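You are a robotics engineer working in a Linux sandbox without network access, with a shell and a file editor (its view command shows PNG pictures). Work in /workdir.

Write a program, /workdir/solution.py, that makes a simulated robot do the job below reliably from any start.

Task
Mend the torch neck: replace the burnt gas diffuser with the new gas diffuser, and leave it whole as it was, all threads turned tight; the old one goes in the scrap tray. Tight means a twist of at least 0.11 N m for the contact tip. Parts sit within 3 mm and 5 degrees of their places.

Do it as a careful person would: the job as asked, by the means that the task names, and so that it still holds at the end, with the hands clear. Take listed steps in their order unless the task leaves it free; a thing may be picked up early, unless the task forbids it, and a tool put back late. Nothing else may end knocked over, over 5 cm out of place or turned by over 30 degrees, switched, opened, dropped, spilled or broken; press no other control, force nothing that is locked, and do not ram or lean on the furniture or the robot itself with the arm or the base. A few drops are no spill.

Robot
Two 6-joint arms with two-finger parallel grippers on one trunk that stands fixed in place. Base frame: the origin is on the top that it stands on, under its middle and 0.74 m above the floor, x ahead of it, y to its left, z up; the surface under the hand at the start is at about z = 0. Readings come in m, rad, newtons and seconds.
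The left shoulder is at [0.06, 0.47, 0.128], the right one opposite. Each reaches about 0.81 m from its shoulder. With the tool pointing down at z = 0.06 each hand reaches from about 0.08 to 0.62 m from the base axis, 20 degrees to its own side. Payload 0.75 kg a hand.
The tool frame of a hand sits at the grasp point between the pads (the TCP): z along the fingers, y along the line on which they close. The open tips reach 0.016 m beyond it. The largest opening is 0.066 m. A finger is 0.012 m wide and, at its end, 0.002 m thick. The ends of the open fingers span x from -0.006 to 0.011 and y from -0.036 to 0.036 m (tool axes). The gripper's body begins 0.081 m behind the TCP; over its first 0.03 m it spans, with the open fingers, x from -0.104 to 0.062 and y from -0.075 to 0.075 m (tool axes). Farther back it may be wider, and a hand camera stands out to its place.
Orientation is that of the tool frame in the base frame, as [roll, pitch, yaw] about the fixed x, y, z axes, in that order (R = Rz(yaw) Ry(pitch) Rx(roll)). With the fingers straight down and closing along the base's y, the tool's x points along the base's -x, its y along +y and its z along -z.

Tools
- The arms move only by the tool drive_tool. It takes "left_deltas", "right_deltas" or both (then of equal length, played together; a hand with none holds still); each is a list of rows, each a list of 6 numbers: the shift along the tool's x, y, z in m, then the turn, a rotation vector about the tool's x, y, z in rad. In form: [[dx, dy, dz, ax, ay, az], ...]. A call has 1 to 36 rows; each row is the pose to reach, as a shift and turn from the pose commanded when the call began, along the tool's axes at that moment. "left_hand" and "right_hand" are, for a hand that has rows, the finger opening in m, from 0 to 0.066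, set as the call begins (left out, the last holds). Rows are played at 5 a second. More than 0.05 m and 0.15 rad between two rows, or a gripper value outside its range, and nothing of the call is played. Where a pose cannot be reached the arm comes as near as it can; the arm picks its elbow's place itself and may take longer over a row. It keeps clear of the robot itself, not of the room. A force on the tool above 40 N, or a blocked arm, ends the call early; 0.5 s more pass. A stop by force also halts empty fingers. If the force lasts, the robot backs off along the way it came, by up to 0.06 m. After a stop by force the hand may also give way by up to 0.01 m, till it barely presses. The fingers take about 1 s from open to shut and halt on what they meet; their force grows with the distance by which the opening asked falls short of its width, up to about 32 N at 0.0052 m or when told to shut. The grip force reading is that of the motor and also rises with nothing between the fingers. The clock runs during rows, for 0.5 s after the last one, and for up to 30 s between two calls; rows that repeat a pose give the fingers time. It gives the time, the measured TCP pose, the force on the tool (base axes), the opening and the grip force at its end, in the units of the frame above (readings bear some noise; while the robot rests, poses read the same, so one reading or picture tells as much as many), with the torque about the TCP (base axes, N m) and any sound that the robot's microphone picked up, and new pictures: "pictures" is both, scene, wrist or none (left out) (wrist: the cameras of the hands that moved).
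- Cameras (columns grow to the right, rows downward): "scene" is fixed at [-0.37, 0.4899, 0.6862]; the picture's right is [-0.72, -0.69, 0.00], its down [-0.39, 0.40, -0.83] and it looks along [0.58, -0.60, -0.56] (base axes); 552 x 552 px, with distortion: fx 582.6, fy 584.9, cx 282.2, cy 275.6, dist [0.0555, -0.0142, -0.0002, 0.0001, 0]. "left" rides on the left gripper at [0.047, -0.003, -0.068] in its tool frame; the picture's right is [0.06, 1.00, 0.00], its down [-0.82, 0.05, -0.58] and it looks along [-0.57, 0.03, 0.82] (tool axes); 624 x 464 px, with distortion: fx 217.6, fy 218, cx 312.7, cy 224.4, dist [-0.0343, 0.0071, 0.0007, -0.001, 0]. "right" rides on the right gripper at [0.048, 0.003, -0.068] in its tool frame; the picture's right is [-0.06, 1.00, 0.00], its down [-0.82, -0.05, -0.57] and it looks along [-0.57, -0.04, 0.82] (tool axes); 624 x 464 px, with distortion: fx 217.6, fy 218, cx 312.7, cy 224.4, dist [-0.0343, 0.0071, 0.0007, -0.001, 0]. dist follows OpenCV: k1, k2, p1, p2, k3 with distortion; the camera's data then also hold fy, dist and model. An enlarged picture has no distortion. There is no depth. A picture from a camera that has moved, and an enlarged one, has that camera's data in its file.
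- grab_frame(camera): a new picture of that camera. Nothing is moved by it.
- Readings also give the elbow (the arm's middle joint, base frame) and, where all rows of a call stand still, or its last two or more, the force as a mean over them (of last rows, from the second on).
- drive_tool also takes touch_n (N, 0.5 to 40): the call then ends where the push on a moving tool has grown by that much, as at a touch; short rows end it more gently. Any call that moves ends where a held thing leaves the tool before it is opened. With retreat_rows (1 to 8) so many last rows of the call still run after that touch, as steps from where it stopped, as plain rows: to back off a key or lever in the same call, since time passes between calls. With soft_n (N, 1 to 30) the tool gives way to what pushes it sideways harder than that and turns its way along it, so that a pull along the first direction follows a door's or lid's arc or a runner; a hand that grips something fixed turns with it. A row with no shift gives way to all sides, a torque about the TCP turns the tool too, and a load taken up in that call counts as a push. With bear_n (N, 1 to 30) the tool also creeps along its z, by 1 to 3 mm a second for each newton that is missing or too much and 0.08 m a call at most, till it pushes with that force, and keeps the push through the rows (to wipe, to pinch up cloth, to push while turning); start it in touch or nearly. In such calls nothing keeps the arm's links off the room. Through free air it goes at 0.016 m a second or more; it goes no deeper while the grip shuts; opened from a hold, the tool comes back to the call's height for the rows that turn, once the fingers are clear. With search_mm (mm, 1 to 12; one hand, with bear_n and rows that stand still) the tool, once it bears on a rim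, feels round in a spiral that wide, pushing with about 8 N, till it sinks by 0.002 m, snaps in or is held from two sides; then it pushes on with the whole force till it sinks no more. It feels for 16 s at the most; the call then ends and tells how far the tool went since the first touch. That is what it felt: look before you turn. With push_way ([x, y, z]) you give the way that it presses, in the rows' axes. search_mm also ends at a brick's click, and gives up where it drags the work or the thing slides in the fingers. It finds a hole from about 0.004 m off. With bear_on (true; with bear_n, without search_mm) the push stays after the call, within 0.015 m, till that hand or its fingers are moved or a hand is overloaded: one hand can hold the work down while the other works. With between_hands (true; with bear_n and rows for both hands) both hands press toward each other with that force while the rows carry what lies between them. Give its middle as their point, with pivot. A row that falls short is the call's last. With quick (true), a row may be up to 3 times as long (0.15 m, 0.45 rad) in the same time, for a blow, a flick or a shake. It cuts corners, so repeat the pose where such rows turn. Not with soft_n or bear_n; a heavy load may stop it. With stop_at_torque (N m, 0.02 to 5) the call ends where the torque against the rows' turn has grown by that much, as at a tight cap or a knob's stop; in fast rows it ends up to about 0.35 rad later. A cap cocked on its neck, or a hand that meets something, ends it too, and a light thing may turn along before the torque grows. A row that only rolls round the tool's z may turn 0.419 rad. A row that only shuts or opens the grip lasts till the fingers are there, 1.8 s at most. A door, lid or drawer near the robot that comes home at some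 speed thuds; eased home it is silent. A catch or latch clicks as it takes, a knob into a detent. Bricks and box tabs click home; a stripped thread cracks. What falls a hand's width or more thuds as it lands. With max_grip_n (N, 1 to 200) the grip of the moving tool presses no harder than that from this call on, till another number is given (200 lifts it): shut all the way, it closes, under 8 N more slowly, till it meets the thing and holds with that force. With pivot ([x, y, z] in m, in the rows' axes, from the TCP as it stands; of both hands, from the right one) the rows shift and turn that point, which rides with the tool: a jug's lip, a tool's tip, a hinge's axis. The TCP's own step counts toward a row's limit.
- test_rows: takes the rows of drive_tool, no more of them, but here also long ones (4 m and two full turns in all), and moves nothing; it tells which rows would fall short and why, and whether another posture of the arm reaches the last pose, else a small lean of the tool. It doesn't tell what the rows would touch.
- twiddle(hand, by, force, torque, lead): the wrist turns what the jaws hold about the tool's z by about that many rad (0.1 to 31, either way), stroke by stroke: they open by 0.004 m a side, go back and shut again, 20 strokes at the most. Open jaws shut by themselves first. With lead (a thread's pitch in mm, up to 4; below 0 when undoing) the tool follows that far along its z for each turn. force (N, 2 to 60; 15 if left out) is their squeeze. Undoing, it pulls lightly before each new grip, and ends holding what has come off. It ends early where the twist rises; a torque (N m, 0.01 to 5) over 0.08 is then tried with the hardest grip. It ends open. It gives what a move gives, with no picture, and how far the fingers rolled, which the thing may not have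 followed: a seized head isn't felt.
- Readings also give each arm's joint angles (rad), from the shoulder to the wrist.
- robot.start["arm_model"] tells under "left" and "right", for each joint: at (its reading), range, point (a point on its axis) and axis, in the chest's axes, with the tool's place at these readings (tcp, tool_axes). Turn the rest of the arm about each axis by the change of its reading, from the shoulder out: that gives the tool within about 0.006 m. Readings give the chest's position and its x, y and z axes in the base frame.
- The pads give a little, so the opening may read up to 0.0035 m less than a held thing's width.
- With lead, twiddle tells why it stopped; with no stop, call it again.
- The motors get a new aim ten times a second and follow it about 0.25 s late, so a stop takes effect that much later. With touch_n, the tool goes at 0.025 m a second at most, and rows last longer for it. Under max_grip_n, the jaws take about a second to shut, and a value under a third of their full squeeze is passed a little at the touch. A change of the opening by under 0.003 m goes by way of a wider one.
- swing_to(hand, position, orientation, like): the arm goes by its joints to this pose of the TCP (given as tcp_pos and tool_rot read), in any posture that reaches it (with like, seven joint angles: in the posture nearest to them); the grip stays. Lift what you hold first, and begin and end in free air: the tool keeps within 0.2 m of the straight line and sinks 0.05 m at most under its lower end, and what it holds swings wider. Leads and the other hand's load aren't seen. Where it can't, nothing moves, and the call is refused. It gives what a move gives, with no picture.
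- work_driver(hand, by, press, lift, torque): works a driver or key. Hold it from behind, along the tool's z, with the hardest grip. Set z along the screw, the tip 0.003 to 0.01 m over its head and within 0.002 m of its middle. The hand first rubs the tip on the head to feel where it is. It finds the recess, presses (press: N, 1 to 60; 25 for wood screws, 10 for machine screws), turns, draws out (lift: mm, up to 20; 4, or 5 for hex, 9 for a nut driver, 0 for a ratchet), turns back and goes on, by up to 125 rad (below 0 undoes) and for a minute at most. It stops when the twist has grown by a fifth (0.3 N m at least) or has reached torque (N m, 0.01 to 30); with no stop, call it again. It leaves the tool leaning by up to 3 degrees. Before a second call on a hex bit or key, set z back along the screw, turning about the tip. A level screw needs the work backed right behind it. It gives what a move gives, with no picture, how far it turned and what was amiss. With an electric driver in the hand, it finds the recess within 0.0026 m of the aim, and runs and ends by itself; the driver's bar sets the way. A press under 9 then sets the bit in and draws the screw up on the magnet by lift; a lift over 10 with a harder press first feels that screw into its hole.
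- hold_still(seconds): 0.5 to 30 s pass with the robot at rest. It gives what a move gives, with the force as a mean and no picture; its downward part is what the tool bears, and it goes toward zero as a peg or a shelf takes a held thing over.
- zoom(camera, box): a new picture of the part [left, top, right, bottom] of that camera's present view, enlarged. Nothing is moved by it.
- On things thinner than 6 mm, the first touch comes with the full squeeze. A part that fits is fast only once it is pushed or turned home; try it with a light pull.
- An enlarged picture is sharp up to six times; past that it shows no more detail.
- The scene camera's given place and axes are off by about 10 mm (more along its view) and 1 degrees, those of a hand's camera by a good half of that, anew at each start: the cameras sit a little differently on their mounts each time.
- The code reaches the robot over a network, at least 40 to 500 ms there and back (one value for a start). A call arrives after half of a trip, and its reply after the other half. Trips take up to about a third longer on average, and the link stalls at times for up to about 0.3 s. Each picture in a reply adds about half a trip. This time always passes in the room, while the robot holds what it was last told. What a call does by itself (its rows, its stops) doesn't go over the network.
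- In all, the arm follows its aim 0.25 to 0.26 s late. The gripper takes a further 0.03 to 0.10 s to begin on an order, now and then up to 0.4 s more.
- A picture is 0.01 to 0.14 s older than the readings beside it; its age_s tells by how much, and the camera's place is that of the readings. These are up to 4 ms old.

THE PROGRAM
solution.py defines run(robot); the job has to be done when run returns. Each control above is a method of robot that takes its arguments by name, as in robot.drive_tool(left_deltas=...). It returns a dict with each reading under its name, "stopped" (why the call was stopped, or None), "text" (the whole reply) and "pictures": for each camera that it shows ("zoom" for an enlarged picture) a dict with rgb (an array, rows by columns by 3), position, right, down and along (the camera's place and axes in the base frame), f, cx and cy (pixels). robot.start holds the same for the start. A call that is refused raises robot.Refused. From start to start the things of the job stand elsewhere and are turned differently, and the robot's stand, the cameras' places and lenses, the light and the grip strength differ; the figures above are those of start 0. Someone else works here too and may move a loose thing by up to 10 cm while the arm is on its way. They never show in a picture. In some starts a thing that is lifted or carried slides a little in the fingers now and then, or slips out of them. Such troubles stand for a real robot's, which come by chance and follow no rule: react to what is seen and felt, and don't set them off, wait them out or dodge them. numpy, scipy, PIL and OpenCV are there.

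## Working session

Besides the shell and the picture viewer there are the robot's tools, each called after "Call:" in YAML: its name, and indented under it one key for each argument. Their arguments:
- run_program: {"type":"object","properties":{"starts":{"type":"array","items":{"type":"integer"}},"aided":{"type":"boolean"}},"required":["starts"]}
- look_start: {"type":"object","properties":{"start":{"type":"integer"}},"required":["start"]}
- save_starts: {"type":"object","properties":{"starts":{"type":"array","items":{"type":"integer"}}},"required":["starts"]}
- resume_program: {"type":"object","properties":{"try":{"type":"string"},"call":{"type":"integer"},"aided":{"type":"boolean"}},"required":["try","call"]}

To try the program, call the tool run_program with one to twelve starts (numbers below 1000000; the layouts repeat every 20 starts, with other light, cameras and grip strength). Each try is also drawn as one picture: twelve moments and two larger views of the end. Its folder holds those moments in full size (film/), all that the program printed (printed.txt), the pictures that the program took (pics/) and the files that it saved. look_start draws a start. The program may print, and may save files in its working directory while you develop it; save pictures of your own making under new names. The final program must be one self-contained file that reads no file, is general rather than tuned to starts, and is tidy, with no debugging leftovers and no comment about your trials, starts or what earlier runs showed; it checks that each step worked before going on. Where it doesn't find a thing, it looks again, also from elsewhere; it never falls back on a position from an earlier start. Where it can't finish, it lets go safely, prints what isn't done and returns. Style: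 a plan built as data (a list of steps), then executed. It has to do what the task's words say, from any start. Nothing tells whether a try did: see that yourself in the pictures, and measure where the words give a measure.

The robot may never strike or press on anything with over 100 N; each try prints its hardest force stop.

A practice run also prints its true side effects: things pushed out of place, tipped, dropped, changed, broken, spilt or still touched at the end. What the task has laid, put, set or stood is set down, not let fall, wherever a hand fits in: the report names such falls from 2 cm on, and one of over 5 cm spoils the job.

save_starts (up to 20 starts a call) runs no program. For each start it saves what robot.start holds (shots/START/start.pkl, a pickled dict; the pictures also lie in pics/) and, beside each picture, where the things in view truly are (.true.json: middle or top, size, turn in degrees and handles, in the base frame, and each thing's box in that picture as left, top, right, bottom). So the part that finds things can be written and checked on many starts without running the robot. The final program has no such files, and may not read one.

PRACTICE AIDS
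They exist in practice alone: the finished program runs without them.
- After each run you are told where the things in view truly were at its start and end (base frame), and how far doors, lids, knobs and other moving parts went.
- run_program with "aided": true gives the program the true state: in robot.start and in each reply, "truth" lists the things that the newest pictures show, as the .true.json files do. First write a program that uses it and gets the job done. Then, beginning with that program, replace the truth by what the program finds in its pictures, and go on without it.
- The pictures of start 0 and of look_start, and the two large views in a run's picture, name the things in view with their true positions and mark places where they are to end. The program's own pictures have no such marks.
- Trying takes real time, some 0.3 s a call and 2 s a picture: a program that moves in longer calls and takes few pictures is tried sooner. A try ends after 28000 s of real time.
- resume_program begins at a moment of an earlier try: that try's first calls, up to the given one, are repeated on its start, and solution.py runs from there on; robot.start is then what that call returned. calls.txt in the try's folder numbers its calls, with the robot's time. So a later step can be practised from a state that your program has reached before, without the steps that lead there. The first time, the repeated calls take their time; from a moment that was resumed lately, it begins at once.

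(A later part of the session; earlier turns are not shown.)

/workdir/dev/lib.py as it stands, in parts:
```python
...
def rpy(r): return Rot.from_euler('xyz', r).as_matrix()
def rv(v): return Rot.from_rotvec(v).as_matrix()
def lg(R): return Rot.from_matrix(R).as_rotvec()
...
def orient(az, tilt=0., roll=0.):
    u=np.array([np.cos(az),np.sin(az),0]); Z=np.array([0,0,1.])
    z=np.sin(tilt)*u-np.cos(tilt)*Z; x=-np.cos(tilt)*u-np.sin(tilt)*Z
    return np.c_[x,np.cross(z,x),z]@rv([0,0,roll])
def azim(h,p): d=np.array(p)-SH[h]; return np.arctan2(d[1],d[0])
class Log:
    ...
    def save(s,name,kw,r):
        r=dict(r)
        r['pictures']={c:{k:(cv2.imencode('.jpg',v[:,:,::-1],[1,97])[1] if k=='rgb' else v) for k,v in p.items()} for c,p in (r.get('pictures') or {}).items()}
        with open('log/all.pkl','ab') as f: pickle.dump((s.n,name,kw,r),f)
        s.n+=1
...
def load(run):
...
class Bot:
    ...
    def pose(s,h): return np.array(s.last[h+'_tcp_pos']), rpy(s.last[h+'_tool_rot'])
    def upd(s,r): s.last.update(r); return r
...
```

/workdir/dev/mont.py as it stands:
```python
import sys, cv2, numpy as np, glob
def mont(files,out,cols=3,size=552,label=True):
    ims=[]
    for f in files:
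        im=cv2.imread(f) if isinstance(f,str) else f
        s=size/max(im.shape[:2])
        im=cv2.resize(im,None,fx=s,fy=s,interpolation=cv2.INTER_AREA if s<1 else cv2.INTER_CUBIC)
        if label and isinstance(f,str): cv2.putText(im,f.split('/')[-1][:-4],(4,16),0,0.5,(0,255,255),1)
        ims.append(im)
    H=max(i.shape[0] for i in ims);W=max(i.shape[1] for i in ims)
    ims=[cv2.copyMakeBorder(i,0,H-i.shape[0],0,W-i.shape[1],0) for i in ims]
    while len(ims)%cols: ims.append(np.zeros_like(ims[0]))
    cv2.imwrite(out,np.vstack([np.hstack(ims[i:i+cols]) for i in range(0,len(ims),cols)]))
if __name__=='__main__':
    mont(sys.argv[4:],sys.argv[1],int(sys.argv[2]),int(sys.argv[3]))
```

```bash
cd /workdir; grep -v "^ right t 4" runs/005_start1/printed.txt | cut -c1-200 | head -22; cat > dev/v.py <<'E'
import sys; sys.path.insert(0,'/workdir/dev')
from mont import mont
import glob, cv2, numpy as np
run=glob.glob(f'/workdir/runs/{int(sys.argv[1]):03d}_*')[0]
fs=sorted(glob.glob(run+'/pics/*.png'))
if len(sys.argv)<3: print(' '.join(f.split('/')[-1][:-4] for f in fs)); sys.exit()
cols,size=int(sys.argv[2]),int(sys.argv[3]); ims=[]
for n in sys.argv[4:]:
    f=[f for f in fs if int(f.split('/')[-1].split('_')[0])==int(n)][0]
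    im=(255*(cv2.imread(f)/255.)**0.65).astype('uint8'); cv2.putText(im,f.split('/')[-1][:-4],(4,18),0,0.6,(0,255,255),1); ims.append(im)
mont(ims,'/workdir/dev/a.png',cols,size)
E
python3 dev/v.py 5
```

```text
   go err mm [-0.701  -3.0356 -3.9   ] deg [-0.9955 -0.158   0.0278] None
 right t 5.3 p [0.1989, -0.1533, 0.2464] rot [-3.124, 0.0, -2.984] F [-4.1, -11.4, -6.5] M [-0.25, 0.09, 0.02] w 0.066 0.0 q [1.162, -0.035, 0.0, 1.552, -0.009, 1.639, 1.004] stop None
 right t 7.3 p [0.1989, -0.1528, 0.2467] rot [-3.126, 0.002, -2.982] F [-2.7, -8.1, -3.8] M [-0.23, 0.1, 0.05] w 0.045 0.0 q [1.162, -0.035, 0.0, 1.55, -0.009, 1.639, 1.004] stop None
 right t 9.3 p [0.1992, -0.152, 0.2469] rot [-3.129, 0.003, -2.982] F [-0.5, -5.6, -1.1] M [-0.25, 0.13, 0.02] w 0.025 0.1 q [1.164, -0.035, 0.0, 1.55, -0.009, 1.634, 1.004] stop None
 right t 11.1 p [0.1991, -0.1521, 0.2468] rot [-3.128, 0.004, -2.983] F [-2.9, -9.6, -6.3] M [0.34, 0.02, 0.05] w 0.008 0.1 q [1.164, -0.033, 0.0, 1.548, -0.01, 1.637, 1.004] stop None
 right t 12.9 p [0.1996, -0.1508, 0.2469] rot [-3.131, 0.007, -2.983] F [0.7, 0.4, 3.0] M [-0.26, 0.12, 0.04] w 0.0 21.3 q [1.164, -0.033, 0.0, 1.548, -0.01, 1.632, 1.004] stop None
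   go err mm [ 0.9899  2.3742 -6.4   ] deg [ 1.4752 -0.2551  0.2454] None
   go err mm [-0.6101 -3.4258  8.    ] deg [-0.8597 -0.1407 -0.2746] None
   go err mm [-1.0101 -0.1258 -0.7   ] deg [-0.3715  0.0239  0.1271] None
   go err mm [ 1.1995  2.4822 -5.7   ] deg [-1.3137  0.286  -0.2074] None
   go err mm [ 1.0995 -0.1178 -0.6   ] deg [-0.0745  0.1151 -0.0353] None
   go err mm [-0.7602 -2.2871 14.2   ] deg [ 1.5445 -0.7581  0.0325] None
   go err mm [-0.0602  0.1129 -0.9   ] deg [ 0.0937 -0.0716  0.0659] None
err [ 0.0019  0.0066 -0.0018] [-2.3151 -0.5541  0.4212]
   go err mm [-1.0623  0.0601 -1.7229] deg [-0.0151  0.0746  0.0975] None
   go err mm [-0.4623 -0.0399 -3.0229] deg [-0.1188  0.1233  0.0974] None
 right t 34.6 p [0.2385, -0.0673, 0.1735] rot [3.107, 0.628, -2.009] F [-1.4, -4.2, 3.1] M [-0.09, -0.11, -0.01] w 0.0261 27.5 q [1.14, -0.068, 0.0, 1.965, 0.052, 0.616, -0.037] stop None
 right t 36.3 p [0.2386, -0.0673, 0.1735] rot [3.107, 0.626, -2.009] F [-3.8, -4.1, -7.3] M [0.36, -0.29, 0.0] w 0.0261 26.6 q [1.14, -0.068, 0.0, 1.965, 0.054, 0.618, -0.04] stop None
 right t 37.2 p [0.2385, -0.0675, 0.1737] rot [3.107, 0.618, -2.009] F [0.0, 0.9, -13.8] M [0.44, -0.06, 0.0] w 0.0261 27.2 q [1.138, -0.065, 0.0, 1.958, 0.054, 0.632, -0.04] stop None
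 right t 38.0 p [0.2382, -0.0684, 0.1745] rot [3.107, 0.604, -2.007] F [-2.3, -2.9, -7.3] M [0.2, -0.17, 0.0] w 0.0267 0.6 q [1.138, -0.063, 0.0, 1.946, 0.054, 0.656, -0.04] stop None
 right t 38.9 p [0.2381, -0.0685, 0.1768] rot [3.105, 0.599, -2.009] F [-1.1, -3.1, -9.3] M [0.28, -0.08, 0.0] w 0.0259 27.0 q [1.138, -0.063, 0.0, 1.937, 0.054, 0.67, -0.038] stop None
 right t 39.8 p [0.2382, -0.0685, 0.1787] rot [3.105, 0.595, -2.011] F [0.4, -1.3, -9.5] M [0.32, -0.04, -0.01] w 0.0259 27.2 q [1.138, -0.065, 0.0, 1.929, 0.052, 0.682, -0.037] stop None
000_left 000_right 000_scene 004_right 005_zoom 007_right 008_zoom 010_right 011_zoom 014_right 015_zoom 017_right 018_zoom 024_left 025_zoom 031_right 032_zoom 036_right 037_zoom 038_left 039_zoom 041_right 042_zoom 043_zoom 056_right 057_zoom 062_right 063_zoom 064_zoom 065_zoom
```

```bash
cd /workdir; python3 dev/v.py 5 3 560 5 11 15 18 37 39 42 43 57 63 64 65
```

```text
(no output)
```

View /workdir/dev/a.png

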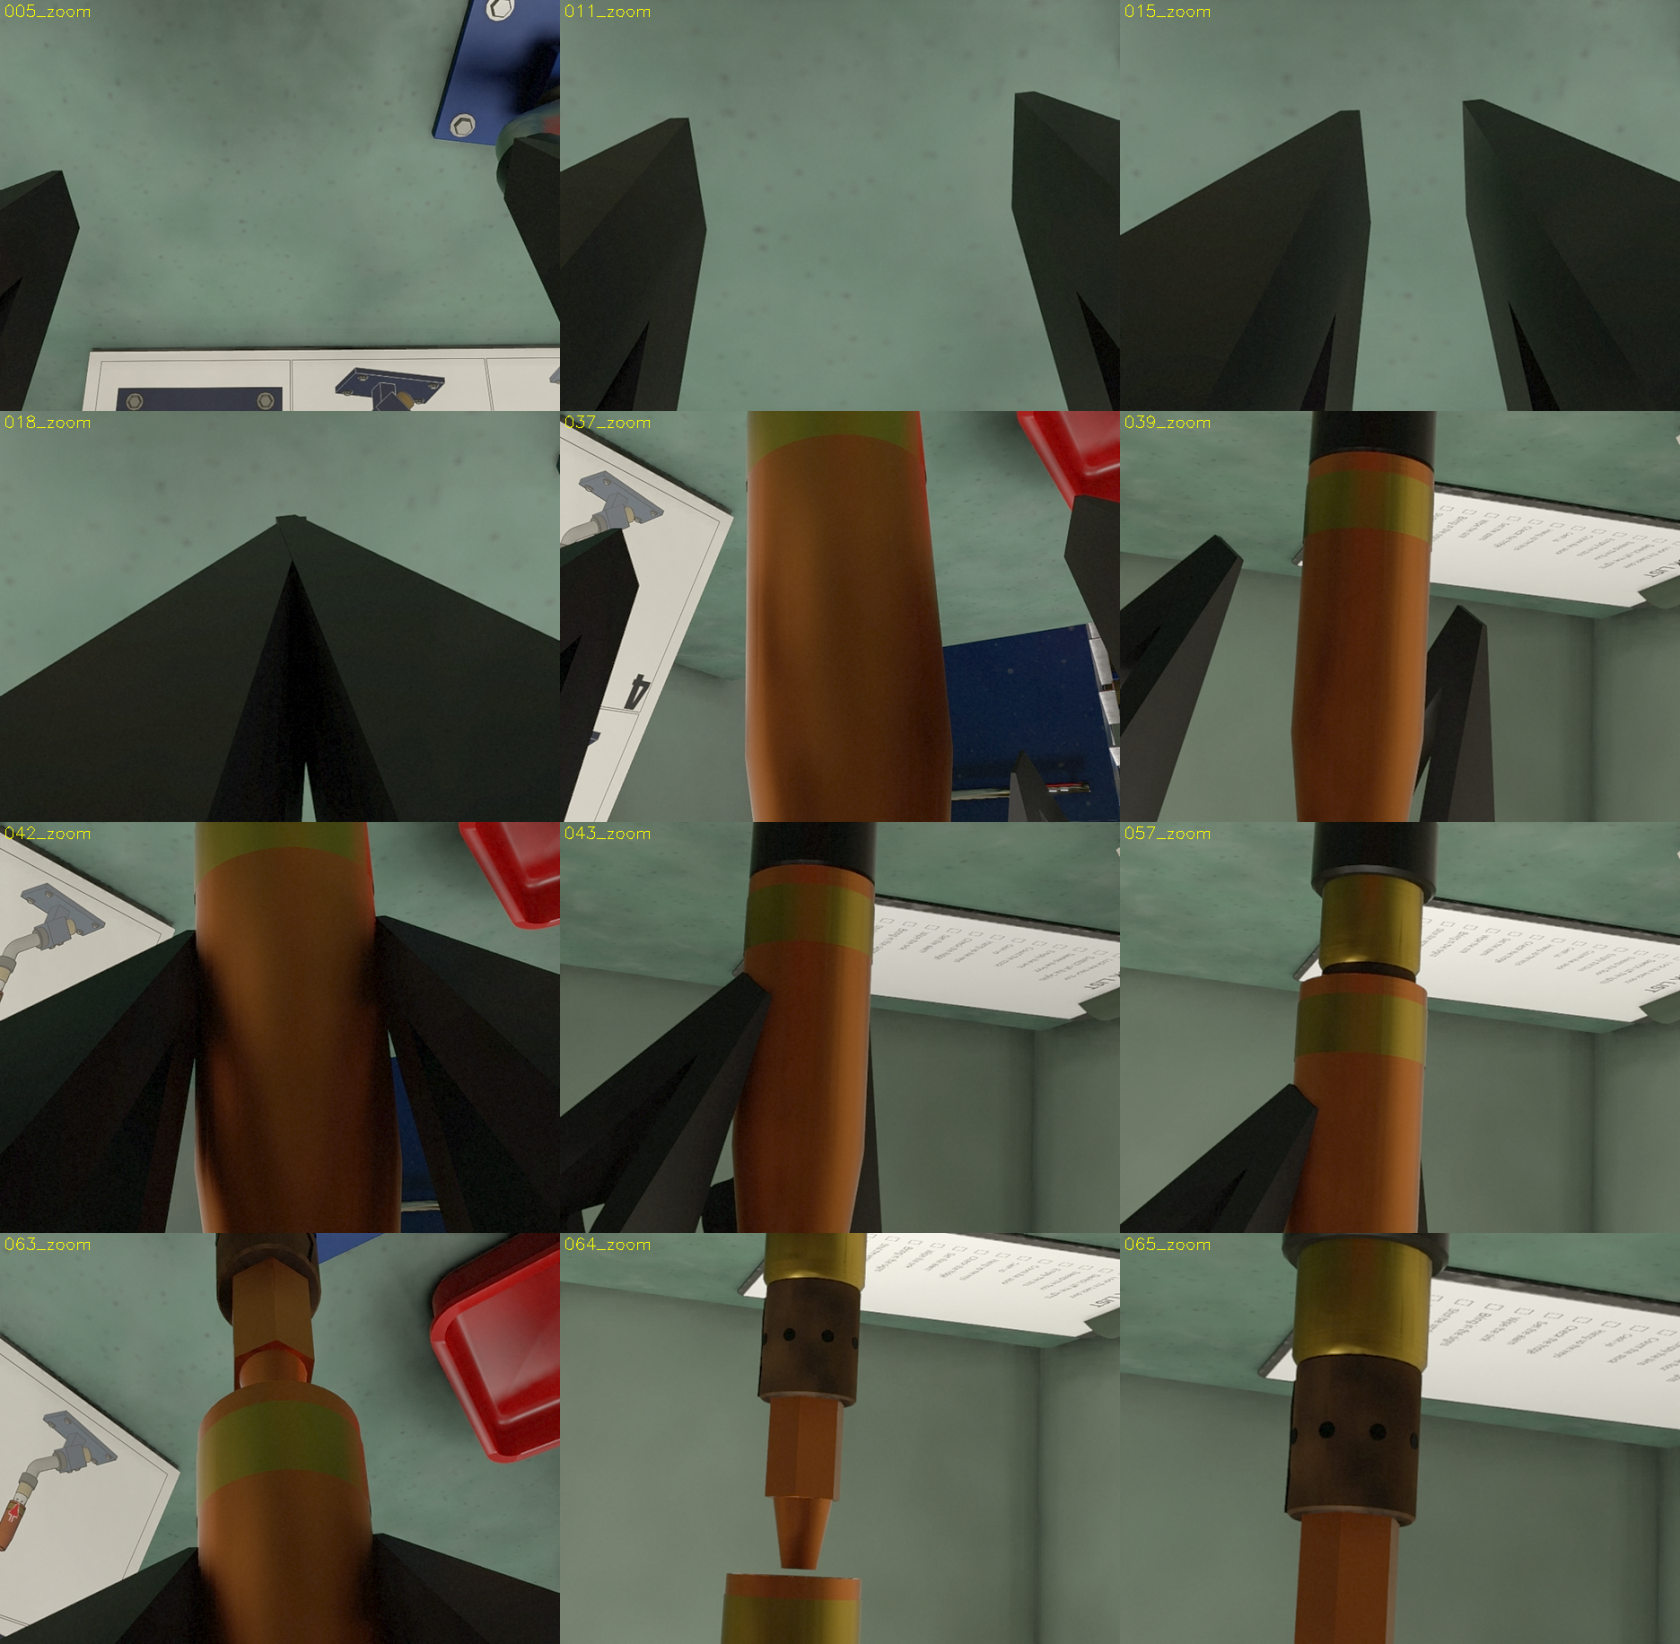

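```bash
cd /workdir; cat > solution.py <<'E'
import sys; sys.path.insert(0,'/workdir/dev')
from vis0 import *
def run(robot):
    b=Bot(robot); h='right'
    T=np.array([0.24,-0.06,0.0]); az=azim(h,T); u=np.array([np.cos(az),np.sin(az),0])
    pc,Rc=b.pose(h)
    def send(poses,tag,**kw):
        nonlocal pc,Rc
        rows=[[float(x) for x in np.r_[Rc.T@(p-pc),lg(Rc.T@R)]] for p,R in poses]
        b.upd(b.r.drive_tool(right_deltas=rows,**kw)); pc,Rc=poses[-1]; err(tag)
    def err(tag):
        p,R=b.pose(h); print(f"{tag:10s} t {b.last['t']:6.1f}",np.round(Rc.T@(p-pc)*1e3,1),np.round(np.degrees(lg(Rc.T@R)),2),np.round(Rc.T@b.last[h+'_wrist_force'],1),b.last['stopped'] or '')
    def line(p,R,n,hold=0): return [(pc+(p-pc)*min(1,i/n),Rc@rv(lg(Rc.T@R)*min(1,i/n))) for i in range(1,n+1+hold)]
    P=T-u*0.02+Z*0.245; R=orient(az)
    send(line(P,R,20),'move')
    for i in range(4): b.upd(b.r.hold_still(seconds=2)); err('still')
    for i in range(3): send(line(P,R,5),'rows')
    for ax in range(3):
        for sg in (1,-1):
            send(line(P+R[:,ax]*sg*0.015*(1 if ax<2 else .6),R,3),f'out{ax}{sg}'); send(line(P,R,3),'back')
            b.upd(b.r.hold_still(seconds=3)); err('still')
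    for ax in range(3):
        for sg in (1,-1):
            send(line(P+R[:,ax]*sg*0.015*(1 if ax<2 else .6),R,3),f'out{ax}{sg}'); send(line(P,R,3),'back')
            seq=[]
            for k in range(16):
                a=(1-k/16)*(-1)**k
                seq+= [(P+R@np.array([0.002,0.003,0.004])*a,R)]*2
            send(seq+[(P,R)],'dither')
E
```

```text
(no output)
```

Call:
run_program:
  starts: [1]

```text
start 1: the program ran to its end; ended at 117 s after 44 calls; force stops 0; side effects: none; picture: runs/006_start1/film.png
truly, at the start (base frame, m): gas diffuser middle [0.17, -0.079, 0.012], turned -43.0 degrees; gas shroud middle [0.24, -0.06, 0.171], turned -90.0 degrees; scrap tray top [0.164, 0.15, 0.004], turned -83.0 degrees; clipboard middle [0.52, -0.5, 0.009], turned -86.0 degrees; tip block middle [0.124, -0.232, 0.01], turned -55.0 degrees
truly, at the end (base frame, m): gas diffuser middle [0.17, -0.079, 0.012], turned -43.0 degrees; contact tip middle [0.24, -0.06, 0.187], turned -90.0 degrees; gas shroud middle [0.24, -0.06, 0.171], turned -90.0 degrees; scrap tray top [0.164, 0.15, 0.004], turned -83.0 degrees; tip block middle [0.124, -0.232, 0.01], turned -55.0 degrees; scrap tray middle [0.164, 0.15, 0.015], turned -83.0 degrees; leaflet middle [0.535, -0.04, 0.133], turned -82.0 degrees
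   t   28.1 [1.3 0.6 4.2] [ 0.72  0.69 -0.03] [18.9  0.5 10.4] 
back       t   29.3 [-5.6  0.4 14.2] [ 0.66  2.12 -0.04] [-21.6  -0.   -7.5] 
still      t   33.0 [-5.   0.3 14.2] [ 0.66  2.12 -0.04] [-17.3   0.1  -5.7] 
out11      t   34.3 [-4.1 -0.5 14.1] [ 0.78  2.12 -0.16] [-21.1   1.   -7.5] 
back       t   35.6 [-4.1  1.4 15.4] [ 0.72  2.18 -0.04] [-21.2   0.2  -8.7] 
still      t   39.3 [-3.4  1.3 15.3] [ 0.72  2.18 -0.04] [-16.5   0.5  -5.5] 
out1-1     t   40.6 [-3.1  0.6 15.1] [ 0.61  2.18 -0.04] [-14.4   0.8  -4.3] 
back       t   41.8 [-3.  -1.8 14.9] [ 0.72  2.12 -0.1 ] [-9.8 -0.6 -1.4] 
still      t   45.5 [-3.1 -1.6 14.2] [ 0.72  2.   -0.16] [-7.5 -0.6 -0.8] 
out21      t   46.8 [-3.9 -1.5 12. ] [ 0.72  1.89 -0.21] [-19.5  -0.3  -7.6] 
back       t   48.1 [-1.5 -1.  16.7] [ 0.72  2.52 -0.16] [4.5 0.1 8.2] 
still      t   51.8 [-1.9 -1.  14.9] [ 0.72  2.23 -0.16] [-0.   0.2  5. ] 
out2-1     t   53.0 [-1.  -0.8 14.8] [ 0.72  2.06 -0.1 ] [ 5.8 -0.4  9. ] 
back       t   54.3 [-3.3 -0.8 10.8] [ 0.72  1.6  -0.1 ] [-16.    0.4  -7.7] 
still      t   58.0 [-2.9 -0.8 11.1] [ 0.72  1.72 -0.1 ] [-12.9   0.2  -5. ] 
out01      t   59.3 [-4.6 -0.8 13.4] [ 0.72  2.   -0.1 ] [-19.9  -0.2  -7.4] 
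back       t   60.5 [ 1.  -0.8  3.9] [ 0.72  0.69 -0.09] [18.2  0.5 10.8] 
dither     t   67.8 [-0.2  0.1  3.5] [ 0.72  0.8  -0.09] [-7.6  0.2 -7.2] 
out0-1     t   69.1 [1.8 0.2 2.8] [ 0.72  0.69 -0.03] [19.2  0.3 10.6] 
back       t   70.4 [-5.1  0.  13.2] [0.72 2.12 0.02] [-21.2   0.5  -8.7] 
dither     t   77.7 [-2.4 -0.1 11.6] [ 0.72  1.78 -0.1 ] [-17.9  -0.   -6.4] 
out11      t   79.0 [-2.   0.1 11.6] [ 0.72  1.78 -0.1 ] [ 3.1 -0.3  4.9] 
back       t   80.2 [-2.3  0.8 11.3] [ 0.66  1.83 -0.04] [-13.9   1.   -5.7] 
dither     t   87.5 [-2.1 -0.7  9.7] [ 0.66  1.66 -0.04] [4.6 0.4 5.2] 
out1-1     t   88.8 [-2.2  1.6  9.7] [ 0.61  1.6  -0.04] [-3.8  1.6 -0.4] 
back       t   90.1 [-2.2 -0.8  9.7] [ 0.67  1.6  -0.09] [-10.4  -0.   -4.7] 
dither     t   97.4 [-1.9  0.4 10.2] [ 0.67  1.6  -0.09] [-3.2  0.4  1.2] 
out21      t   98.7 [-3.2 -0.2  8.4] [ 0.72  1.43 -0.09] [-13.9   1.1  -8.4] 
back       t  100.0 [-0.9 -0.1 11.9] [ 0.67  1.89 -0.1 ] [ 9.1 -0.9  9.1] 
dither     t  107.2 [-2.  -0.3  8.4] [ 0.72  1.32 -0.09] [-0.2  0.1  2.5] 
out2-1     t  108.5 [-0.9 -0.3  9.7] [ 0.72  1.37 -0.09] [12.5  0.8  8.9] 
back       t  109.8 [-2.5 -0.5  5.8] [ 0.72  1.09 -0.09] [-13.1   0.5  -7.5] 
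dither     t  117.1 [-1.8  0.2  8.2] [ 0.72  1.32 -0.09] [ 2.2 -0.1  1.5]
```

```bash
cd /workdir; cat runs/006*/printed.txt
```

```text
move       t    4.8 [0.  0.8 3.5] [0.72 0.92 0.37] [17.6 -0.1  9.7] 
still      t    7.4 [-0.5  0.9  3.2] [0.72 0.8  0.2 ] [12.5 -0.5  5.7] 
still      t   10.1 [-0.4  1.1  3.1] [0.66 0.69 0.08] [ 5.2 -0.2  0.2] 
still      t   12.8 [-0.6  1.1  3.3] [0.66 0.69 0.08] [ 5.2 -0.3 -0.5] 
still      t   15.5 [-0.8  1.2  3.4] [0.66 0.69 0.08] [ 4.5 -1.1  0.6] 
rows       t   17.2 [-0.9  1.2  3.5] [0.66 0.69 0.08] [ 3.6 -0.4 -0.6] 
rows       t   18.9 [-1.3  1.4  3.4] [0.66 0.69 0.08] [ 3.9 -0.8  0.3] 
rows       t   20.5 [-1.4  1.3  3.5] [0.66 0.69 0.08] [ 3.5  0.1 -0.4] 
out01      t   21.8 [-4.8  0.5 13.4] [0.66 2.01 0.02] [-18.7   0.8  -7.1] 
back       t   23.1 [2.2 0.4 3.6] [ 0.72  0.69 -0.03] [18.   0.8  9.9] 
still      t   26.8 [1.2 0.4 2.9] [ 0.72  0.63 -0.03] [13.1 -0.3  7.2] 
out0-1     t   28.1 [1.3 0.6 4.2] [ 0.72  0.69 -0.03] [18.9  0.5 10.4] 
back       t   29.3 [-5.6  0.4 14.2] [ 0.66  2.12 -0.04] [-21.6  -0.   -7.5] 
still      t   33.0 [-5.   0.3 14.2] [ 0.66  2.12 -0.04] [-17.3   0.1  -5.7] 
out11      t   34.3 [-4.1 -0.5 14.1] [ 0.78  2.12 -0.16] [-21.1   1.   -7.5] 
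back       t   35.6 [-4.1  1.4 15.4] [ 0.72  2.18 -0.04] [-21.2   0.2  -8.7] 
still      t   39.3 [-3.4  1.3 15.3] [ 0.72  2.18 -0.04] [-16.5   0.5  -5.5] 
out1-1     t   40.6 [-3.1  0.6 15.1] [ 0.61  2.18 -0.04] [-14.4   0.8  -4.3] 
back       t   41.8 [-3.  -1.8 14.9] [ 0.72  2.12 -0.1 ] [-9.8 -0.6 -1.4] 
still      t   45.5 [-3.1 -1.6 14.2] [ 0.72  2.   -0.16] [-7.5 -0.6 -0.8] 
out21      t   46.8 [-3.9 -1.5 12. ] [ 0.72  1.89 -0.21] [-19.5  -0.3  -7.6] 
back       t   48.1 [-1.5 -1.  16.7] [ 0.72  2.52 -0.16] [4.5 0.1 8.2] 
still      t   51.8 [-1.9 -1.  14.9] [ 0.72  2.23 -0.16] [-0.   0.2  5. ] 
out2-1     t   53.0 [-1.  -0.8 14.8] [ 0.72  2.06 -0.1 ] [ 5.8 -0.4  9. ] 
back       t   54.3 [-3.3 -0.8 10.8] [ 0.72  1.6  -0.1 ] [-16.    0.4  -7.7] 
still      t   58.0 [-2.9 -0.8 11.1] [ 0.72  1.72 -0.1 ] [-12.9   0.2  -5. ] 
out01      t   59.3 [-4.6 -0.8 13.4] [ 0.72  2.   -0.1 ] [-19.9  -0.2  -7.4] 
back       t   60.5 [ 1.  -0.8  3.9] [ 0.72  0.69 -0.09] [18.2  0.5 10.8] 
dither     t   67.8 [-0.2  0.1  3.5] [ 0.72  0.8  -0.09] [-7.6  0.2 -7.2] 
out0-1     t   69.1 [1.8 0.2 2.8] [ 0.72  0.69 -0.03] [19.2  0.3 10.6] 
back       t   70.4 [-5.1  0.  13.2] [0.72 2.12 0.02] [-21.2   0.5  -8.7] 
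dither     t   77.7 [-2.4 -0.1 11.6] [ 0.72  1.78 -0.1 ] [-17.9  -0.   -6.4] 
out11      t   79.0 [-2.   0.1 11.6] [ 0.72  1.78 -0.1 ] [ 3.1 -0.3  4.9] 
back       t   80.2 [-2.3  0.8 11.3] [ 0.66  1.83 -0.04] [-13.9   1.   -5.7] 
dither     t   87.5 [-2.1 -0.7  9.7] [ 0.66  1.66 -0.04] [4.6 0.4 5.2] 
out1-1     t   88.8 [-2.2  1.6  9.7] [ 0.61  1.6  -0.04] [-3.8  1.6 -0.4] 
back       t   90.1 [-2.2 -0.8  9.7] [ 0.67  1.6  -0.09] [-10.4  -0.   -4.7] 
dither     t   97.4 [-1.9  0.4 10.2] [ 0.67  1.6  -0.09] [-3.2  0.4  1.2] 
out21      t   98.7 [-3.2 -0.2  8.4] [ 0.72  1.43 -0.09] [-13.9   1.1  -8.4] 
back       t  100.0 [-0.9 -0.1 11.9] [ 0.67  1.89 -0.1 ] [ 9.1 -0.9  9.1] 
dither     t  107.2 [-2.  -0.3  8.4] [ 0.72  1.32 -0.09] [-0.2  0.1  2.5] 
out2-1     t  108.5 [-0.9 -0.3  9.7] [ 0.72  1.37 -0.09] [12.5  0.8  8.9] 
back       t  109.8 [-2.5 -0.5  5.8] [ 0.72  1.09 -0.09] [-13.1   0.5  -7.5] 
dither     t  117.1 [-1.8  0.2  8.2] [ 0.72  1.32 -0.09] [ 2.2 -0.1  1.5] 
```

```bash
cd /workdir; cat > dev/kin.py <<'E'
from lib import *
class Chain:
    def __init__(s,start,h):
        m=start['arm_model'][h]; k=[i for i,(a,b) in enumerate(m['range']) if b>a]; s.k=k
        s.at=np.array(m['at'])[k]; s.range=np.array(m['range'])[k]; o=np.array([0,0,0.128])
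        s.pt=np.array(m['point'])[k]+o; s.ax=np.array(m['axis'])[k]; s.ax/=np.linalg.norm(s.ax,axis=1)[:,None]
        s.tcp=np.array(m['tcp'])+o; U,_,V=np.linalg.svd(np.array(m['tool_axes']).T); s.R=U@V
    def fk(s,q,full=False):
        R=np.eye(3); t=np.zeros(3); P=[];A=[]
        for a,p,d in zip(s.ax,s.pt,q-s.at):
            P.append(R@p+t); A.append(R@a); D=rv(a*d); t=t+R@(p-D@p); R=R@D
        p=R@s.tcp+t; P,A=np.array(P),np.array(A); J=np.vstack([np.cross(A,p-P).T,A.T])
        return (p,R@s.R,J,P,A) if full else (p,R@s.R,J)
    def ik(s,p,R,q):
        q=np.array(q,float)
        for i in range(30):
            p0,R0,J=s.fk(q); e=np.r_[p-p0,lg(R@R0.T)]
            if np.abs(e).max()<1e-6: break
            d=np.linalg.solve(J.T@J+1e-6*np.eye(6),J.T@e); q+=d*min(1,0.3/np.abs(d).max())
        return q
E
cat > dev/g3.py <<'E'
import sys; sys.path.insert(0,'dev')
from kin import *
import matplotlib
E
cat > dev/g3.py <<'E'
import sys; sys.path.insert(0,'dev')
from kin import *
L=load('runs/006_start1'); h='right'; C=Chain(L[0][3],h)
print(C.pt,C.ax,C.R)
pc,Rc=np.array(L[0][3][h+'_tcp_pos']),rpy(L[0][3][h+'_tool_rot'])
for n,name,kw,r in L[1:]:
    if name=='drive_tool':
        d=np.array(kw['right_deltas'][-1]); pc=pc+Rc@d[:3]; Rc=Rc@rv(d[3:])
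    qr=np.array(r[h+'_joint angles'])[C.k]; p,R=np.array(r[h+'_tcp_pos']),rpy(r[h+'_tool_rot'])
    q=C.ik(p,R,qr); qc=C.ik(pc,Rc,qr); J=C.fk(q)[2]; tau=J.T@np.r_[r[h+'_wrist_force'],r[h+'_moment']]
    f=lambda a,k=1:' '.join(f'{x:6.{k}f}' for x in a)
    print(f'{n:3d}',f((q-qr)*1e3),'| q',f((q-[1.157,0.25,1.2,0,1.7,0])*1e3),'| e',f((qc-q)*1e3),'| tau',f(tau,2))
E
python3 dev/g3.py
```

```text
[[ 0.06   -0.47    0.08  ]
 [ 0.06   -0.47    0.128 ]
 [ 0.0174 -0.4701  0.4309]
 [ 0.2072 -0.4697  0.4941]
 [ 0.302  -0.4696  0.5258]
 [ 0.3011 -0.4697  0.421 ]] [[ 0.      0.      1.    ]
 [-0.0018  1.      0.    ]
 [-0.0018  1.      0.    ]
 [ 0.9487  0.0017  0.3161]
 [-0.0012  1.     -0.0015]
 [-0.0092 -0.0015 -1.    ]] [[-1.      0.002  -0.0084]
 [ 0.002   1.     -0.0015]
 [ 0.0084 -0.0016 -1.    ]]
  1    0.8    0.4   -1.5   -0.4    0.7   -0.4 | q    7.8    5.4  -11.5  -12.4   14.7   11.6 | e   -7.7  -10.6    3.4   12.5   -9.0  -12.4 | tau  -0.03   1.85   5.41   0.09   3.19   0.00
  2   -0.9    0.9   -0.2   -0.5   -0.1   -0.1 | q    8.1    5.9  -13.2  -12.5   13.9    8.9 | e   -8.0  -11.1    5.2   12.5   -8.2   -9.7 | tau  -0.22   1.10   3.77  -0.06   2.56   0.04
  3   -0.9   -2.9    2.0    0.5   -2.6   -1.9 | q    8.1    4.1  -11.0  -11.5   11.4    7.1 | e   -8.0   -9.3    2.9   11.6   -5.7   -7.9 | tau  -0.09  -0.26   1.14  -0.04   1.28   0.01
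  4   -1.0   -2.1    3.6    0.5   -0.9    0.1 | q    8.0    4.9  -11.4  -11.5   11.1    7.1 | e   -7.9  -10.0    3.3   11.6   -5.4   -7.8 | tau  -0.16  -0.62   0.88  -0.06   1.23   0.03
  5   -0.8   -1.5    3.0    0.5   -1.0    0.2 | q    8.2    5.5  -12.0  -11.5   11.0    7.2 | e   -8.1  -10.7    3.9   11.6   -5.3   -8.0 | tau  -0.51  -0.05   1.12  -0.19   1.12   0.04
  6   -0.7   -2.2    2.9    0.5   -1.2    0.3 | q    8.3    5.8  -12.1  -11.5   10.8    7.3 | e   -8.2  -11.0    4.0   11.6   -5.1   -8.1 | tau  -0.18  -0.50   0.55  -0.06   0.87   0.03
  7   -0.3   -0.7    0.4    0.5   -0.2    0.7 | q    8.7    7.3  -14.6  -11.5   11.8    7.7 | e   -8.6  -12.5    6.5   11.6   -6.1   -8.5 | tau  -0.41  -0.16   0.87  -0.12   0.93   0.06
  8   -0.4   -0.2    0.1    0.5   -0.3    0.6 | q    8.6    7.8  -14.9  -11.5   11.7    7.6 | e   -8.4  -13.0    6.8   11.6   -6.0   -8.3 | tau   0.02  -0.45   0.57  -0.01   0.83   0.02
  9   -0.2   -1.7    0.3    0.6   -0.1    2.1 | q    6.8  -22.7   62.3  -11.4  -12.1    5.1 | e   -6.7  -39.1    9.5   11.4   -5.5   -5.9 | tau   0.29  -0.76  -5.08   0.11  -3.41   0.02
 10   -0.1   -0.3    1.8   -0.6    0.1    0.9 | q    6.9   -6.3    5.8  -12.6    5.1    3.9 | e   -6.8    1.1  -13.8   12.6    0.6   -4.6 | tau   0.31   1.84   5.54   0.19   3.25   0.05
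 11   -0.1    1.0   -0.4   -0.6    0.9    0.8 | q    6.9   -3.0   -1.4  -12.6    7.9    3.8 | e   -6.8   -2.2   -6.7   12.6   -2.2   -4.6 | tau  -0.12   1.31   3.98  -0.02   2.33   0.00
 12    0.2   -0.8    2.0   -0.6   -0.7    0.8 | q    7.2   56.2  -84.0  -12.6   32.3    3.8 | e   -7.1   -1.9  -11.5   12.7    1.3   -4.6 | tau   0.22   2.16   5.70   0.14   3.45   0.03
 13   -0.8   -1.2    1.0    0.6   -1.3    0.2 | q    6.2   38.8  -24.0  -11.4   14.7    3.2 | e   -6.1  -44.0   15.9   11.5   -9.0   -3.9 | tau  -0.03  -0.78  -5.56  -0.05  -4.02   0.02
 14   -0.9    0.3   -0.4    0.6   -0.4    0.1 | q    6.1   36.3  -20.4  -11.4   13.6    3.1 | e   -5.9  -41.5   12.3   11.5   -7.8   -3.8 | tau   0.02  -0.48  -4.37  -0.04  -3.21   0.01
 15    0.4    0.1   -0.5   -0.3    1.2   -0.7 | q   39.4   34.1  -17.5  -12.3   13.2   34.3 | e   -4.3  -38.3    7.9   12.3   -7.1   -0.0 | tau   0.13  -0.79  -5.46   0.00  -3.88  -0.02
 16    0.1    0.0   -0.5   -0.3   -0.0    1.0 | q    9.1   33.0  -11.5  -12.3    9.0    6.0 | e   -9.0  -38.2    3.4   12.4   -3.3   -6.8 | tau   0.01  -1.30  -5.83   0.00  -3.86   0.05
 17   -0.1   -0.7    2.2   -0.3   -1.0    0.8 | q    8.9   30.3   -7.8  -12.3    8.0    5.8 | e   -8.8  -35.5   -0.3   12.4   -2.3   -6.6 | tau   0.15  -0.45  -4.16   0.04  -3.01   0.03
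 18    0.1   -1.2    0.2    0.3   -0.9    0.1 | q  -27.9   29.8   -7.8  -11.7    8.1  -30.9 | e   -7.0  -34.0   -1.8   11.8   -1.9   -4.9 | tau   0.49  -0.22  -3.53   0.18  -2.67   0.04
 19   -0.2   -0.9    2.1   -0.6   -1.7    0.7 | q    1.8   28.1   -5.9  -12.6    7.3   -2.3 | e   -1.7  -33.3   -2.1   12.7   -1.6    1.5 | tau  -0.18   0.38  -2.09  -0.16  -1.96  -0.07
 20    0.2   -0.6    0.7   -0.7   -1.7    0.1 | q    2.2   27.4   -7.3  -12.7    7.3   -2.9 | e   -2.1  -32.6   -0.8   12.7   -1.6    2.1 | tau  -0.22   0.40  -1.52  -0.13  -1.51  -0.05
 21    0.5   -1.4    1.5   -0.6    0.2   -0.3 | q    2.5   26.6   16.5  -12.6  -17.8   -3.3 | e   -2.4  -35.9   11.5   12.7   -8.5    2.5 | tau  -0.11  -1.12  -5.36  -0.12  -3.54   0.01
 22   -0.4   -0.7   -1.5   -0.6    0.7    0.5 | q    3.6   27.3    1.5  -12.6    7.7   -1.5 | e   -3.5  -32.4   -9.6   12.7   -2.0    0.7 | tau   0.06   2.79   2.87   0.02   0.55  -0.03
 23   -0.3   -0.7   -0.8   -0.6   -1.1    0.6 | q    3.7   25.3   -1.8  -12.6    7.9   -1.4 | e   -3.6  -30.5   -6.3   12.7   -2.2    0.6 | tau   0.10   1.92   1.23   0.07  -0.27   0.00
 24    0.1   -0.3    1.9   -0.6   -0.2    1.6 | q    4.1   23.7  -30.1  -12.6   34.8   -0.4 | e   -4.0  -23.6  -16.1   12.7    3.6   -0.4 | tau  -0.10   2.90   3.25  -0.00   0.79  -0.07
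 25    0.1    0.1    1.0   -0.6    0.4    2.0 | q    4.1   24.1  -14.0  -12.6   10.4   -0.0 | e   -4.0  -29.3    5.9   12.6   -4.7   -0.8 | tau   0.20  -1.34  -4.64   0.04  -2.87  -0.03
 26    0.2   -0.2   -1.5   -0.6    1.2    2.0 | q    4.2   23.8  -12.5  -12.6   11.2    0.0 | e   -4.0  -28.9    4.4   12.6   -5.5   -0.8 | tau   0.10  -0.54  -3.37   0.03  -2.31  -0.00
 27    0.3   -0.5    1.4   -0.5   -0.5    0.4 | q    4.3  -23.5   63.4  -12.5  -12.5    0.4 | e   -4.1  -38.3    8.4   12.6   -5.1   -1.2 | tau  -0.04  -0.75  -5.36  -0.05  -3.63  -0.05
 28    0.1    0.1   -0.6   -0.6    0.9   -0.0 | q    4.1   -1.9    0.4  -12.6    5.9   -0.0 | e   -3.9   -3.3   -8.5   12.7   -0.2   -0.8 | tau   0.21   2.26   5.86   0.15   3.31   0.01
 29    1.3   -0.5    0.8   -0.6    0.2    0.1 | q    6.3    4.5  -10.2  -12.6   12.2    2.1 | e   -6.2   -9.7    2.1   12.6   -6.5   -2.9 | tau   0.02  -1.93  -3.06   0.01  -1.21   0.05
 30    1.3    0.2   -1.1   -0.6   -0.6   -0.2 | q    6.3   55.2  -87.1  -12.6   36.4    2.8 | e   -6.1   -0.8   -8.3   12.7   -2.9   -3.6 | tau   0.13   2.19   5.79   0.14   3.53   0.00
 31    0.9    1.2   -0.1   -0.4    0.3    1.7 | q    5.9   37.2  -25.1  -12.4   17.3    3.7 | e   -5.8  -42.4   17.0   12.5  -11.6   -4.5 | tau   0.19  -1.25  -5.76   0.07  -3.86   0.00
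 32    0.7   -1.6    1.3   -0.5   -0.2    1.5 | q    5.7   22.4   -8.7  -12.5    9.8    1.5 | e   -5.5  -27.6    0.7   12.6   -4.1   -2.3 | tau   0.01  -0.60  -4.60  -0.02  -3.27  -0.01
 33    0.6    0.4    1.3    0.6    0.3    1.6 | q   40.6   22.4   -8.7  -11.4   10.3   36.6 | e   -5.4  -26.5   -0.8   11.5   -4.1   -2.4 | tau  -0.01   1.51   1.67  -0.01   0.30  -0.05
 34    0.4    1.0   -0.6    0.6    0.1    1.4 | q    7.4   23.0  -10.6  -11.4   12.1    4.4 | e   -7.2  -28.2    2.5   11.5   -6.4   -5.1 | tau   0.38  -0.70  -3.70   0.16  -2.45   0.02
 35   -0.1   -0.5    0.6    0.4   -0.6    0.9 | q    3.9   20.5  -12.4  -11.6   13.4    0.9 | e   -3.8  -25.7    4.3   11.6   -7.7   -1.7 | tau   0.12   1.74   2.29   0.09   0.90   0.03
 36    0.2   -0.2    0.2    0.6   -1.8   -0.7 | q  -25.8   20.8  -12.8  -11.4   12.2  -28.7 | e   -9.2  -24.9    3.3   11.4   -6.1   -7.1 | tau   0.70   0.28  -0.69   0.33  -0.70   0.02
 37   -0.4   -0.6   -1.3    0.4    0.3    1.6 | q    3.6   20.4  -12.3  -11.6   12.3   -0.4 | e   -3.5  -25.6    4.2   11.6   -6.6   -0.3 | tau   0.03  -0.67  -2.86  -0.03  -1.81  -0.03
 38   -0.7    0.0   -0.6    0.5    0.1    0.3 | q    6.3   19.0   -8.6  -11.5   10.1    2.3 | e   -6.2  -24.2    0.5   11.6   -4.4   -3.1 | tau   0.16   0.86  -0.18   0.10  -0.65   0.02
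 39    0.5   -0.3   -0.1   -0.5    1.8   -0.3 | q    5.5   18.7   15.9  -12.5  -17.2    1.7 | e   -5.4  -28.0   12.1   12.6   -9.1   -2.5 | tau   0.41  -1.94  -4.60   0.18  -2.45   0.06
 40    0.3   -0.7   -0.7    0.5   -0.1   -0.7 | q    5.3   18.3   -1.7  -11.5    8.9    1.3 | e   -5.2  -23.4   -6.4   11.6   -3.2   -2.1 | tau  -0.38   2.68   3.92  -0.15   1.49  -0.02
 41    0.3   -0.8    0.4   -0.6   -0.1    1.2 | q    5.3   16.2  -10.6  -12.6    9.9    1.2 | e   -5.2  -21.4    2.5   12.6   -4.2   -2.0 | tau   0.04   0.96   0.57  -0.01  -0.18  -0.01
 42    0.2   -0.4    0.9   -0.6   -0.1    0.8 | q    5.2   16.6  -37.1  -12.6   36.9    0.8 | e   -5.1  -16.5   -9.0   12.7    1.5   -1.6 | tau   0.33   2.09   4.29   0.18   2.18   0.03
 43   -0.2   -0.7    0.4   -0.6    0.7    0.7 | q    4.8   16.3  -19.6  -12.6   14.7    0.7 | e   -4.7  -21.5   11.5   12.7   -9.0   -1.4 | tau   0.20  -1.49  -4.06   0.06  -2.31   0.03
 44    1.4    0.5   -0.2   -0.5    0.2    0.2 | q    6.4   15.5  -10.2  -12.5   10.2    2.2 | e   -6.3  -20.7    2.2   12.6   -4.5   -3.0 | tau  -0.05   0.47   0.88  -0.00   0.51  -0.00
```

```bash
cd /workdir; cat >> dev/kin.py <<'E'
class Ideal(Chain):
    def __init__(s,h):
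        s.k=[0,1,3,4,5,6]; S=SH[h]; s.at=np.zeros(6)
        s.at=np.array([0,0,np.pi/2-0.0,0,0,0])
        e=S+[0.06,0,0.3]
        s.at[1]=np.arctan2(0.06,0.3)*0; 
E
python3 - <<'E'
import sys; sys.path.insert(0,'/workdir/dev')
from kin import *
s=pickle.load(open('/workdir/shots/1/start.pkl','rb'))
for h in ('left','right'):
    C=Chain(s,h)
    for q in ([0,0,0,0,0,0],[0,0,np.pi/2,0,0,0]):
        p,R,J,P,A=C.fk(np.array(q,float),True); print(h,p,R,P,A,sep='\n')
E
cat > solution.py <<'E'
import sys; sys.path.insert(0,'/workdir/dev')
from kin import *
Z=np.array([0,0,1.])
def run(robot):
    b=Bot(robot); h='right'; C=Chain(robot.start,h)
    for dist,z,tilt,az in ((0.42,0.25,0,1.1),(0.50,0.22,0,0.75),(0.30,0.08,0,0.9),(0.55,0.22,0.7,0.7)):
        P=SH[h]*[1,1,0]+dist*np.array([np.cos(az),np.sin(az),0])+Z*z; R=orient(az,tilt)
        r=b.upd(b.r.swing_to(hand=h,position=list(P),orientation=list(Rot.from_matrix(R).as_euler('xyz'))))
        qc=C.ik(P,R,np.array(r[h+'_joint angles'])[C.k]); rec=[]
        def note():
            q=C.ik(*b.pose(h),qc); rec.append(np.r_[b.last['t'],qc,q,b.last[h+'_wrist_force'],b.last[h+'_moment']])
        note()
        def step(d):
            nonlocal qc
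            p0,R0,_=C.fk(qc); qc=qc+d; p1,R1,_=C.fk(qc)
            b.upd(b.r.drive_tool(right_deltas=[[float(x) for x in np.r_[R0.T@(p1-p0),lg(R0.T@R1)]]])); note()
        d=np.array([1,2.5,1.2,1,1,1])*0.002
        for sg in (-1,1):
            for i in range(14): step(d*sg)
            for i in range(7): b.upd(b.r.hold_still(seconds=2+i)); note()
        for sg in (-1,1,-1,1):
            step(d*sg*12)
            for i in range(2): b.upd(b.r.hold_still(seconds=0.5)); note()
        np.save(f'rec_{dist}.npy',rec)
        b.rel(h,Z*(0.28-z))
E
```

```text
left
[0.1195 0.4701 0.9278]
[[ 1.      0.0007 -0.0007]
 [-0.0007  1.      0.0001]
 [ 0.0007 -0.0001  1.    ]]
[[0.06   0.47   0.08  ]
 [0.06   0.47   0.128 ]
 [0.1195 0.47   0.428 ]
 [0.1195 0.47   0.6281]
 [0.1196 0.47   0.7281]
 [0.1196 0.47   0.8328]]
[[ 0.      0.     -1.    ]
 [-0.      1.      0.    ]
 [-0.      1.      0.    ]
 [-0.0001 -0.0001 -1.    ]
 [-0.0001  1.     -0.0001]
 [-0.0001 -0.0001 -1.    ]]
left
[0.6193 0.4701 0.428 ]
[[ 0.0007 -0.0001  1.    ]
 [-0.0007  1.      0.0001]
 [-1.     -0.0007  0.0007]]
[[0.06   0.47   0.08  ]
 [0.06   0.47   0.128 ]
 [0.1195 0.47   0.428 ]
 [0.3196 0.4701 0.4281]
 [0.4196 0.4701 0.428 ]
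 [0.5243 0.4701 0.4279]]
[[ 0.      0.     -1.    ]
 [-0.      1.      0.    ]
 [-0.      1.      0.    ]
 [-1.     -0.0001  0.0001]
 [-0.0001  1.      0.    ]
 [-1.     -0.0001  0.0001]]
right
[ 0.1193 -0.47    0.9278]
[[ 1.     -0.0008 -0.0008]
 [ 0.0008  1.     -0.0001]
 [ 0.0008  0.0001  1.    ]]
[[ 0.06   -0.47    0.08  ]
 [ 0.06   -0.47    0.128 ]
 [ 0.1195 -0.47    0.428 ]
 [ 0.1196 -0.47    0.6281]
 [ 0.1195 -0.47    0.728 ]
 [ 0.1194 -0.47    0.8328]]
[[ 0.      0.      1.    ]
 [-0.      1.      0.    ]
 [-0.      1.     -0.    ]
 [ 0.     -0.      1.    ]
 [-0.      1.      0.0001]
 [-0.     -0.0001  1.    ]]
right
[ 0.6194 -0.47    0.4282]
[[ 0.0008  0.0001  1.    ]
 [ 0.0007  1.     -0.0001]
 [-1.      0.0007  0.0008]]
[[ 0.06   -0.47    0.08  ]
 [ 0.06   -0.47    0.128 ]
 [ 0.1195 -0.47    0.428 ]
 [ 0.3196 -0.47    0.428 ]
 [ 0.4195 -0.47    0.4281]
 [ 0.5244 -0.47    0.4282]]
[[ 0.  0.  1.]
 [-0.  1.  0.]
 [-0.  1. -0.]
 [ 1.  0. -0.]
 [ 0.  1. -0.]
 [ 1. -0.  0.]]
```

Call:
run_program:
  starts: [1]
  aided: true

```text
start 1: the program crashed; ended at 471 s after 212 calls; force stops 0; side effects: none; picture: runs/007_start1/film.png
truly, at the start (base frame, m): gas diffuser middle [0.17, -0.079, 0.012], turned -43.0 degrees; gas shroud middle [0.24, -0.06, 0.171], turned -90.0 degrees; scrap tray top [0.164, 0.15, 0.004], turned -83.0 degrees; clipboard middle [0.52, -0.5, 0.009], turned -86.0 degrees; tip block middle [0.124, -0.232, 0.01], turned -55.0 degrees
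truly, at the end (base frame, m): gas diffuser middle [0.17, -0.079, 0.012], turned -43.0 degrees; gas shroud middle [0.24, -0.06, 0.171], turned -90.0 degrees; scrap tray top [0.164, 0.15, 0.004], turned -83.0 degrees; leaflet middle [0.535, -0.04, 0.133], turned -82.0 degrees; tip block middle [0.124, -0.232, 0.01], turned -55.0 degrees; clipboard middle [0.52, -0.5, 0.009], turned -86.0 degrees
Traceback (most recent call last):
  File "solution.py", line 22, in run
    step(d*sg*12)
    ~~~~^^^^^^^^^
  File "solution.py", line 16, in step
    b.upd(b.r.drive_tool(right_deltas=[[float(x) for x in np.r_[R0.T@(p1-p0),lg(R0.T@R1)]]])); note()
          ~~~~~~~~~~~~~~^^^^^^^^^^^^^^^^^^^^^^^^^^^^^^^^^^^^^^^^^^^^^^^^^^^^^^^^^^^^^^^^^^^^
  File "/workdir/dev/lib.py", line 24, in f
    r=getattr(s.r,name)(**kw); s.save(name,kw,r); return r
Refused: row 1 steps farther than a row can; nothing moved
```

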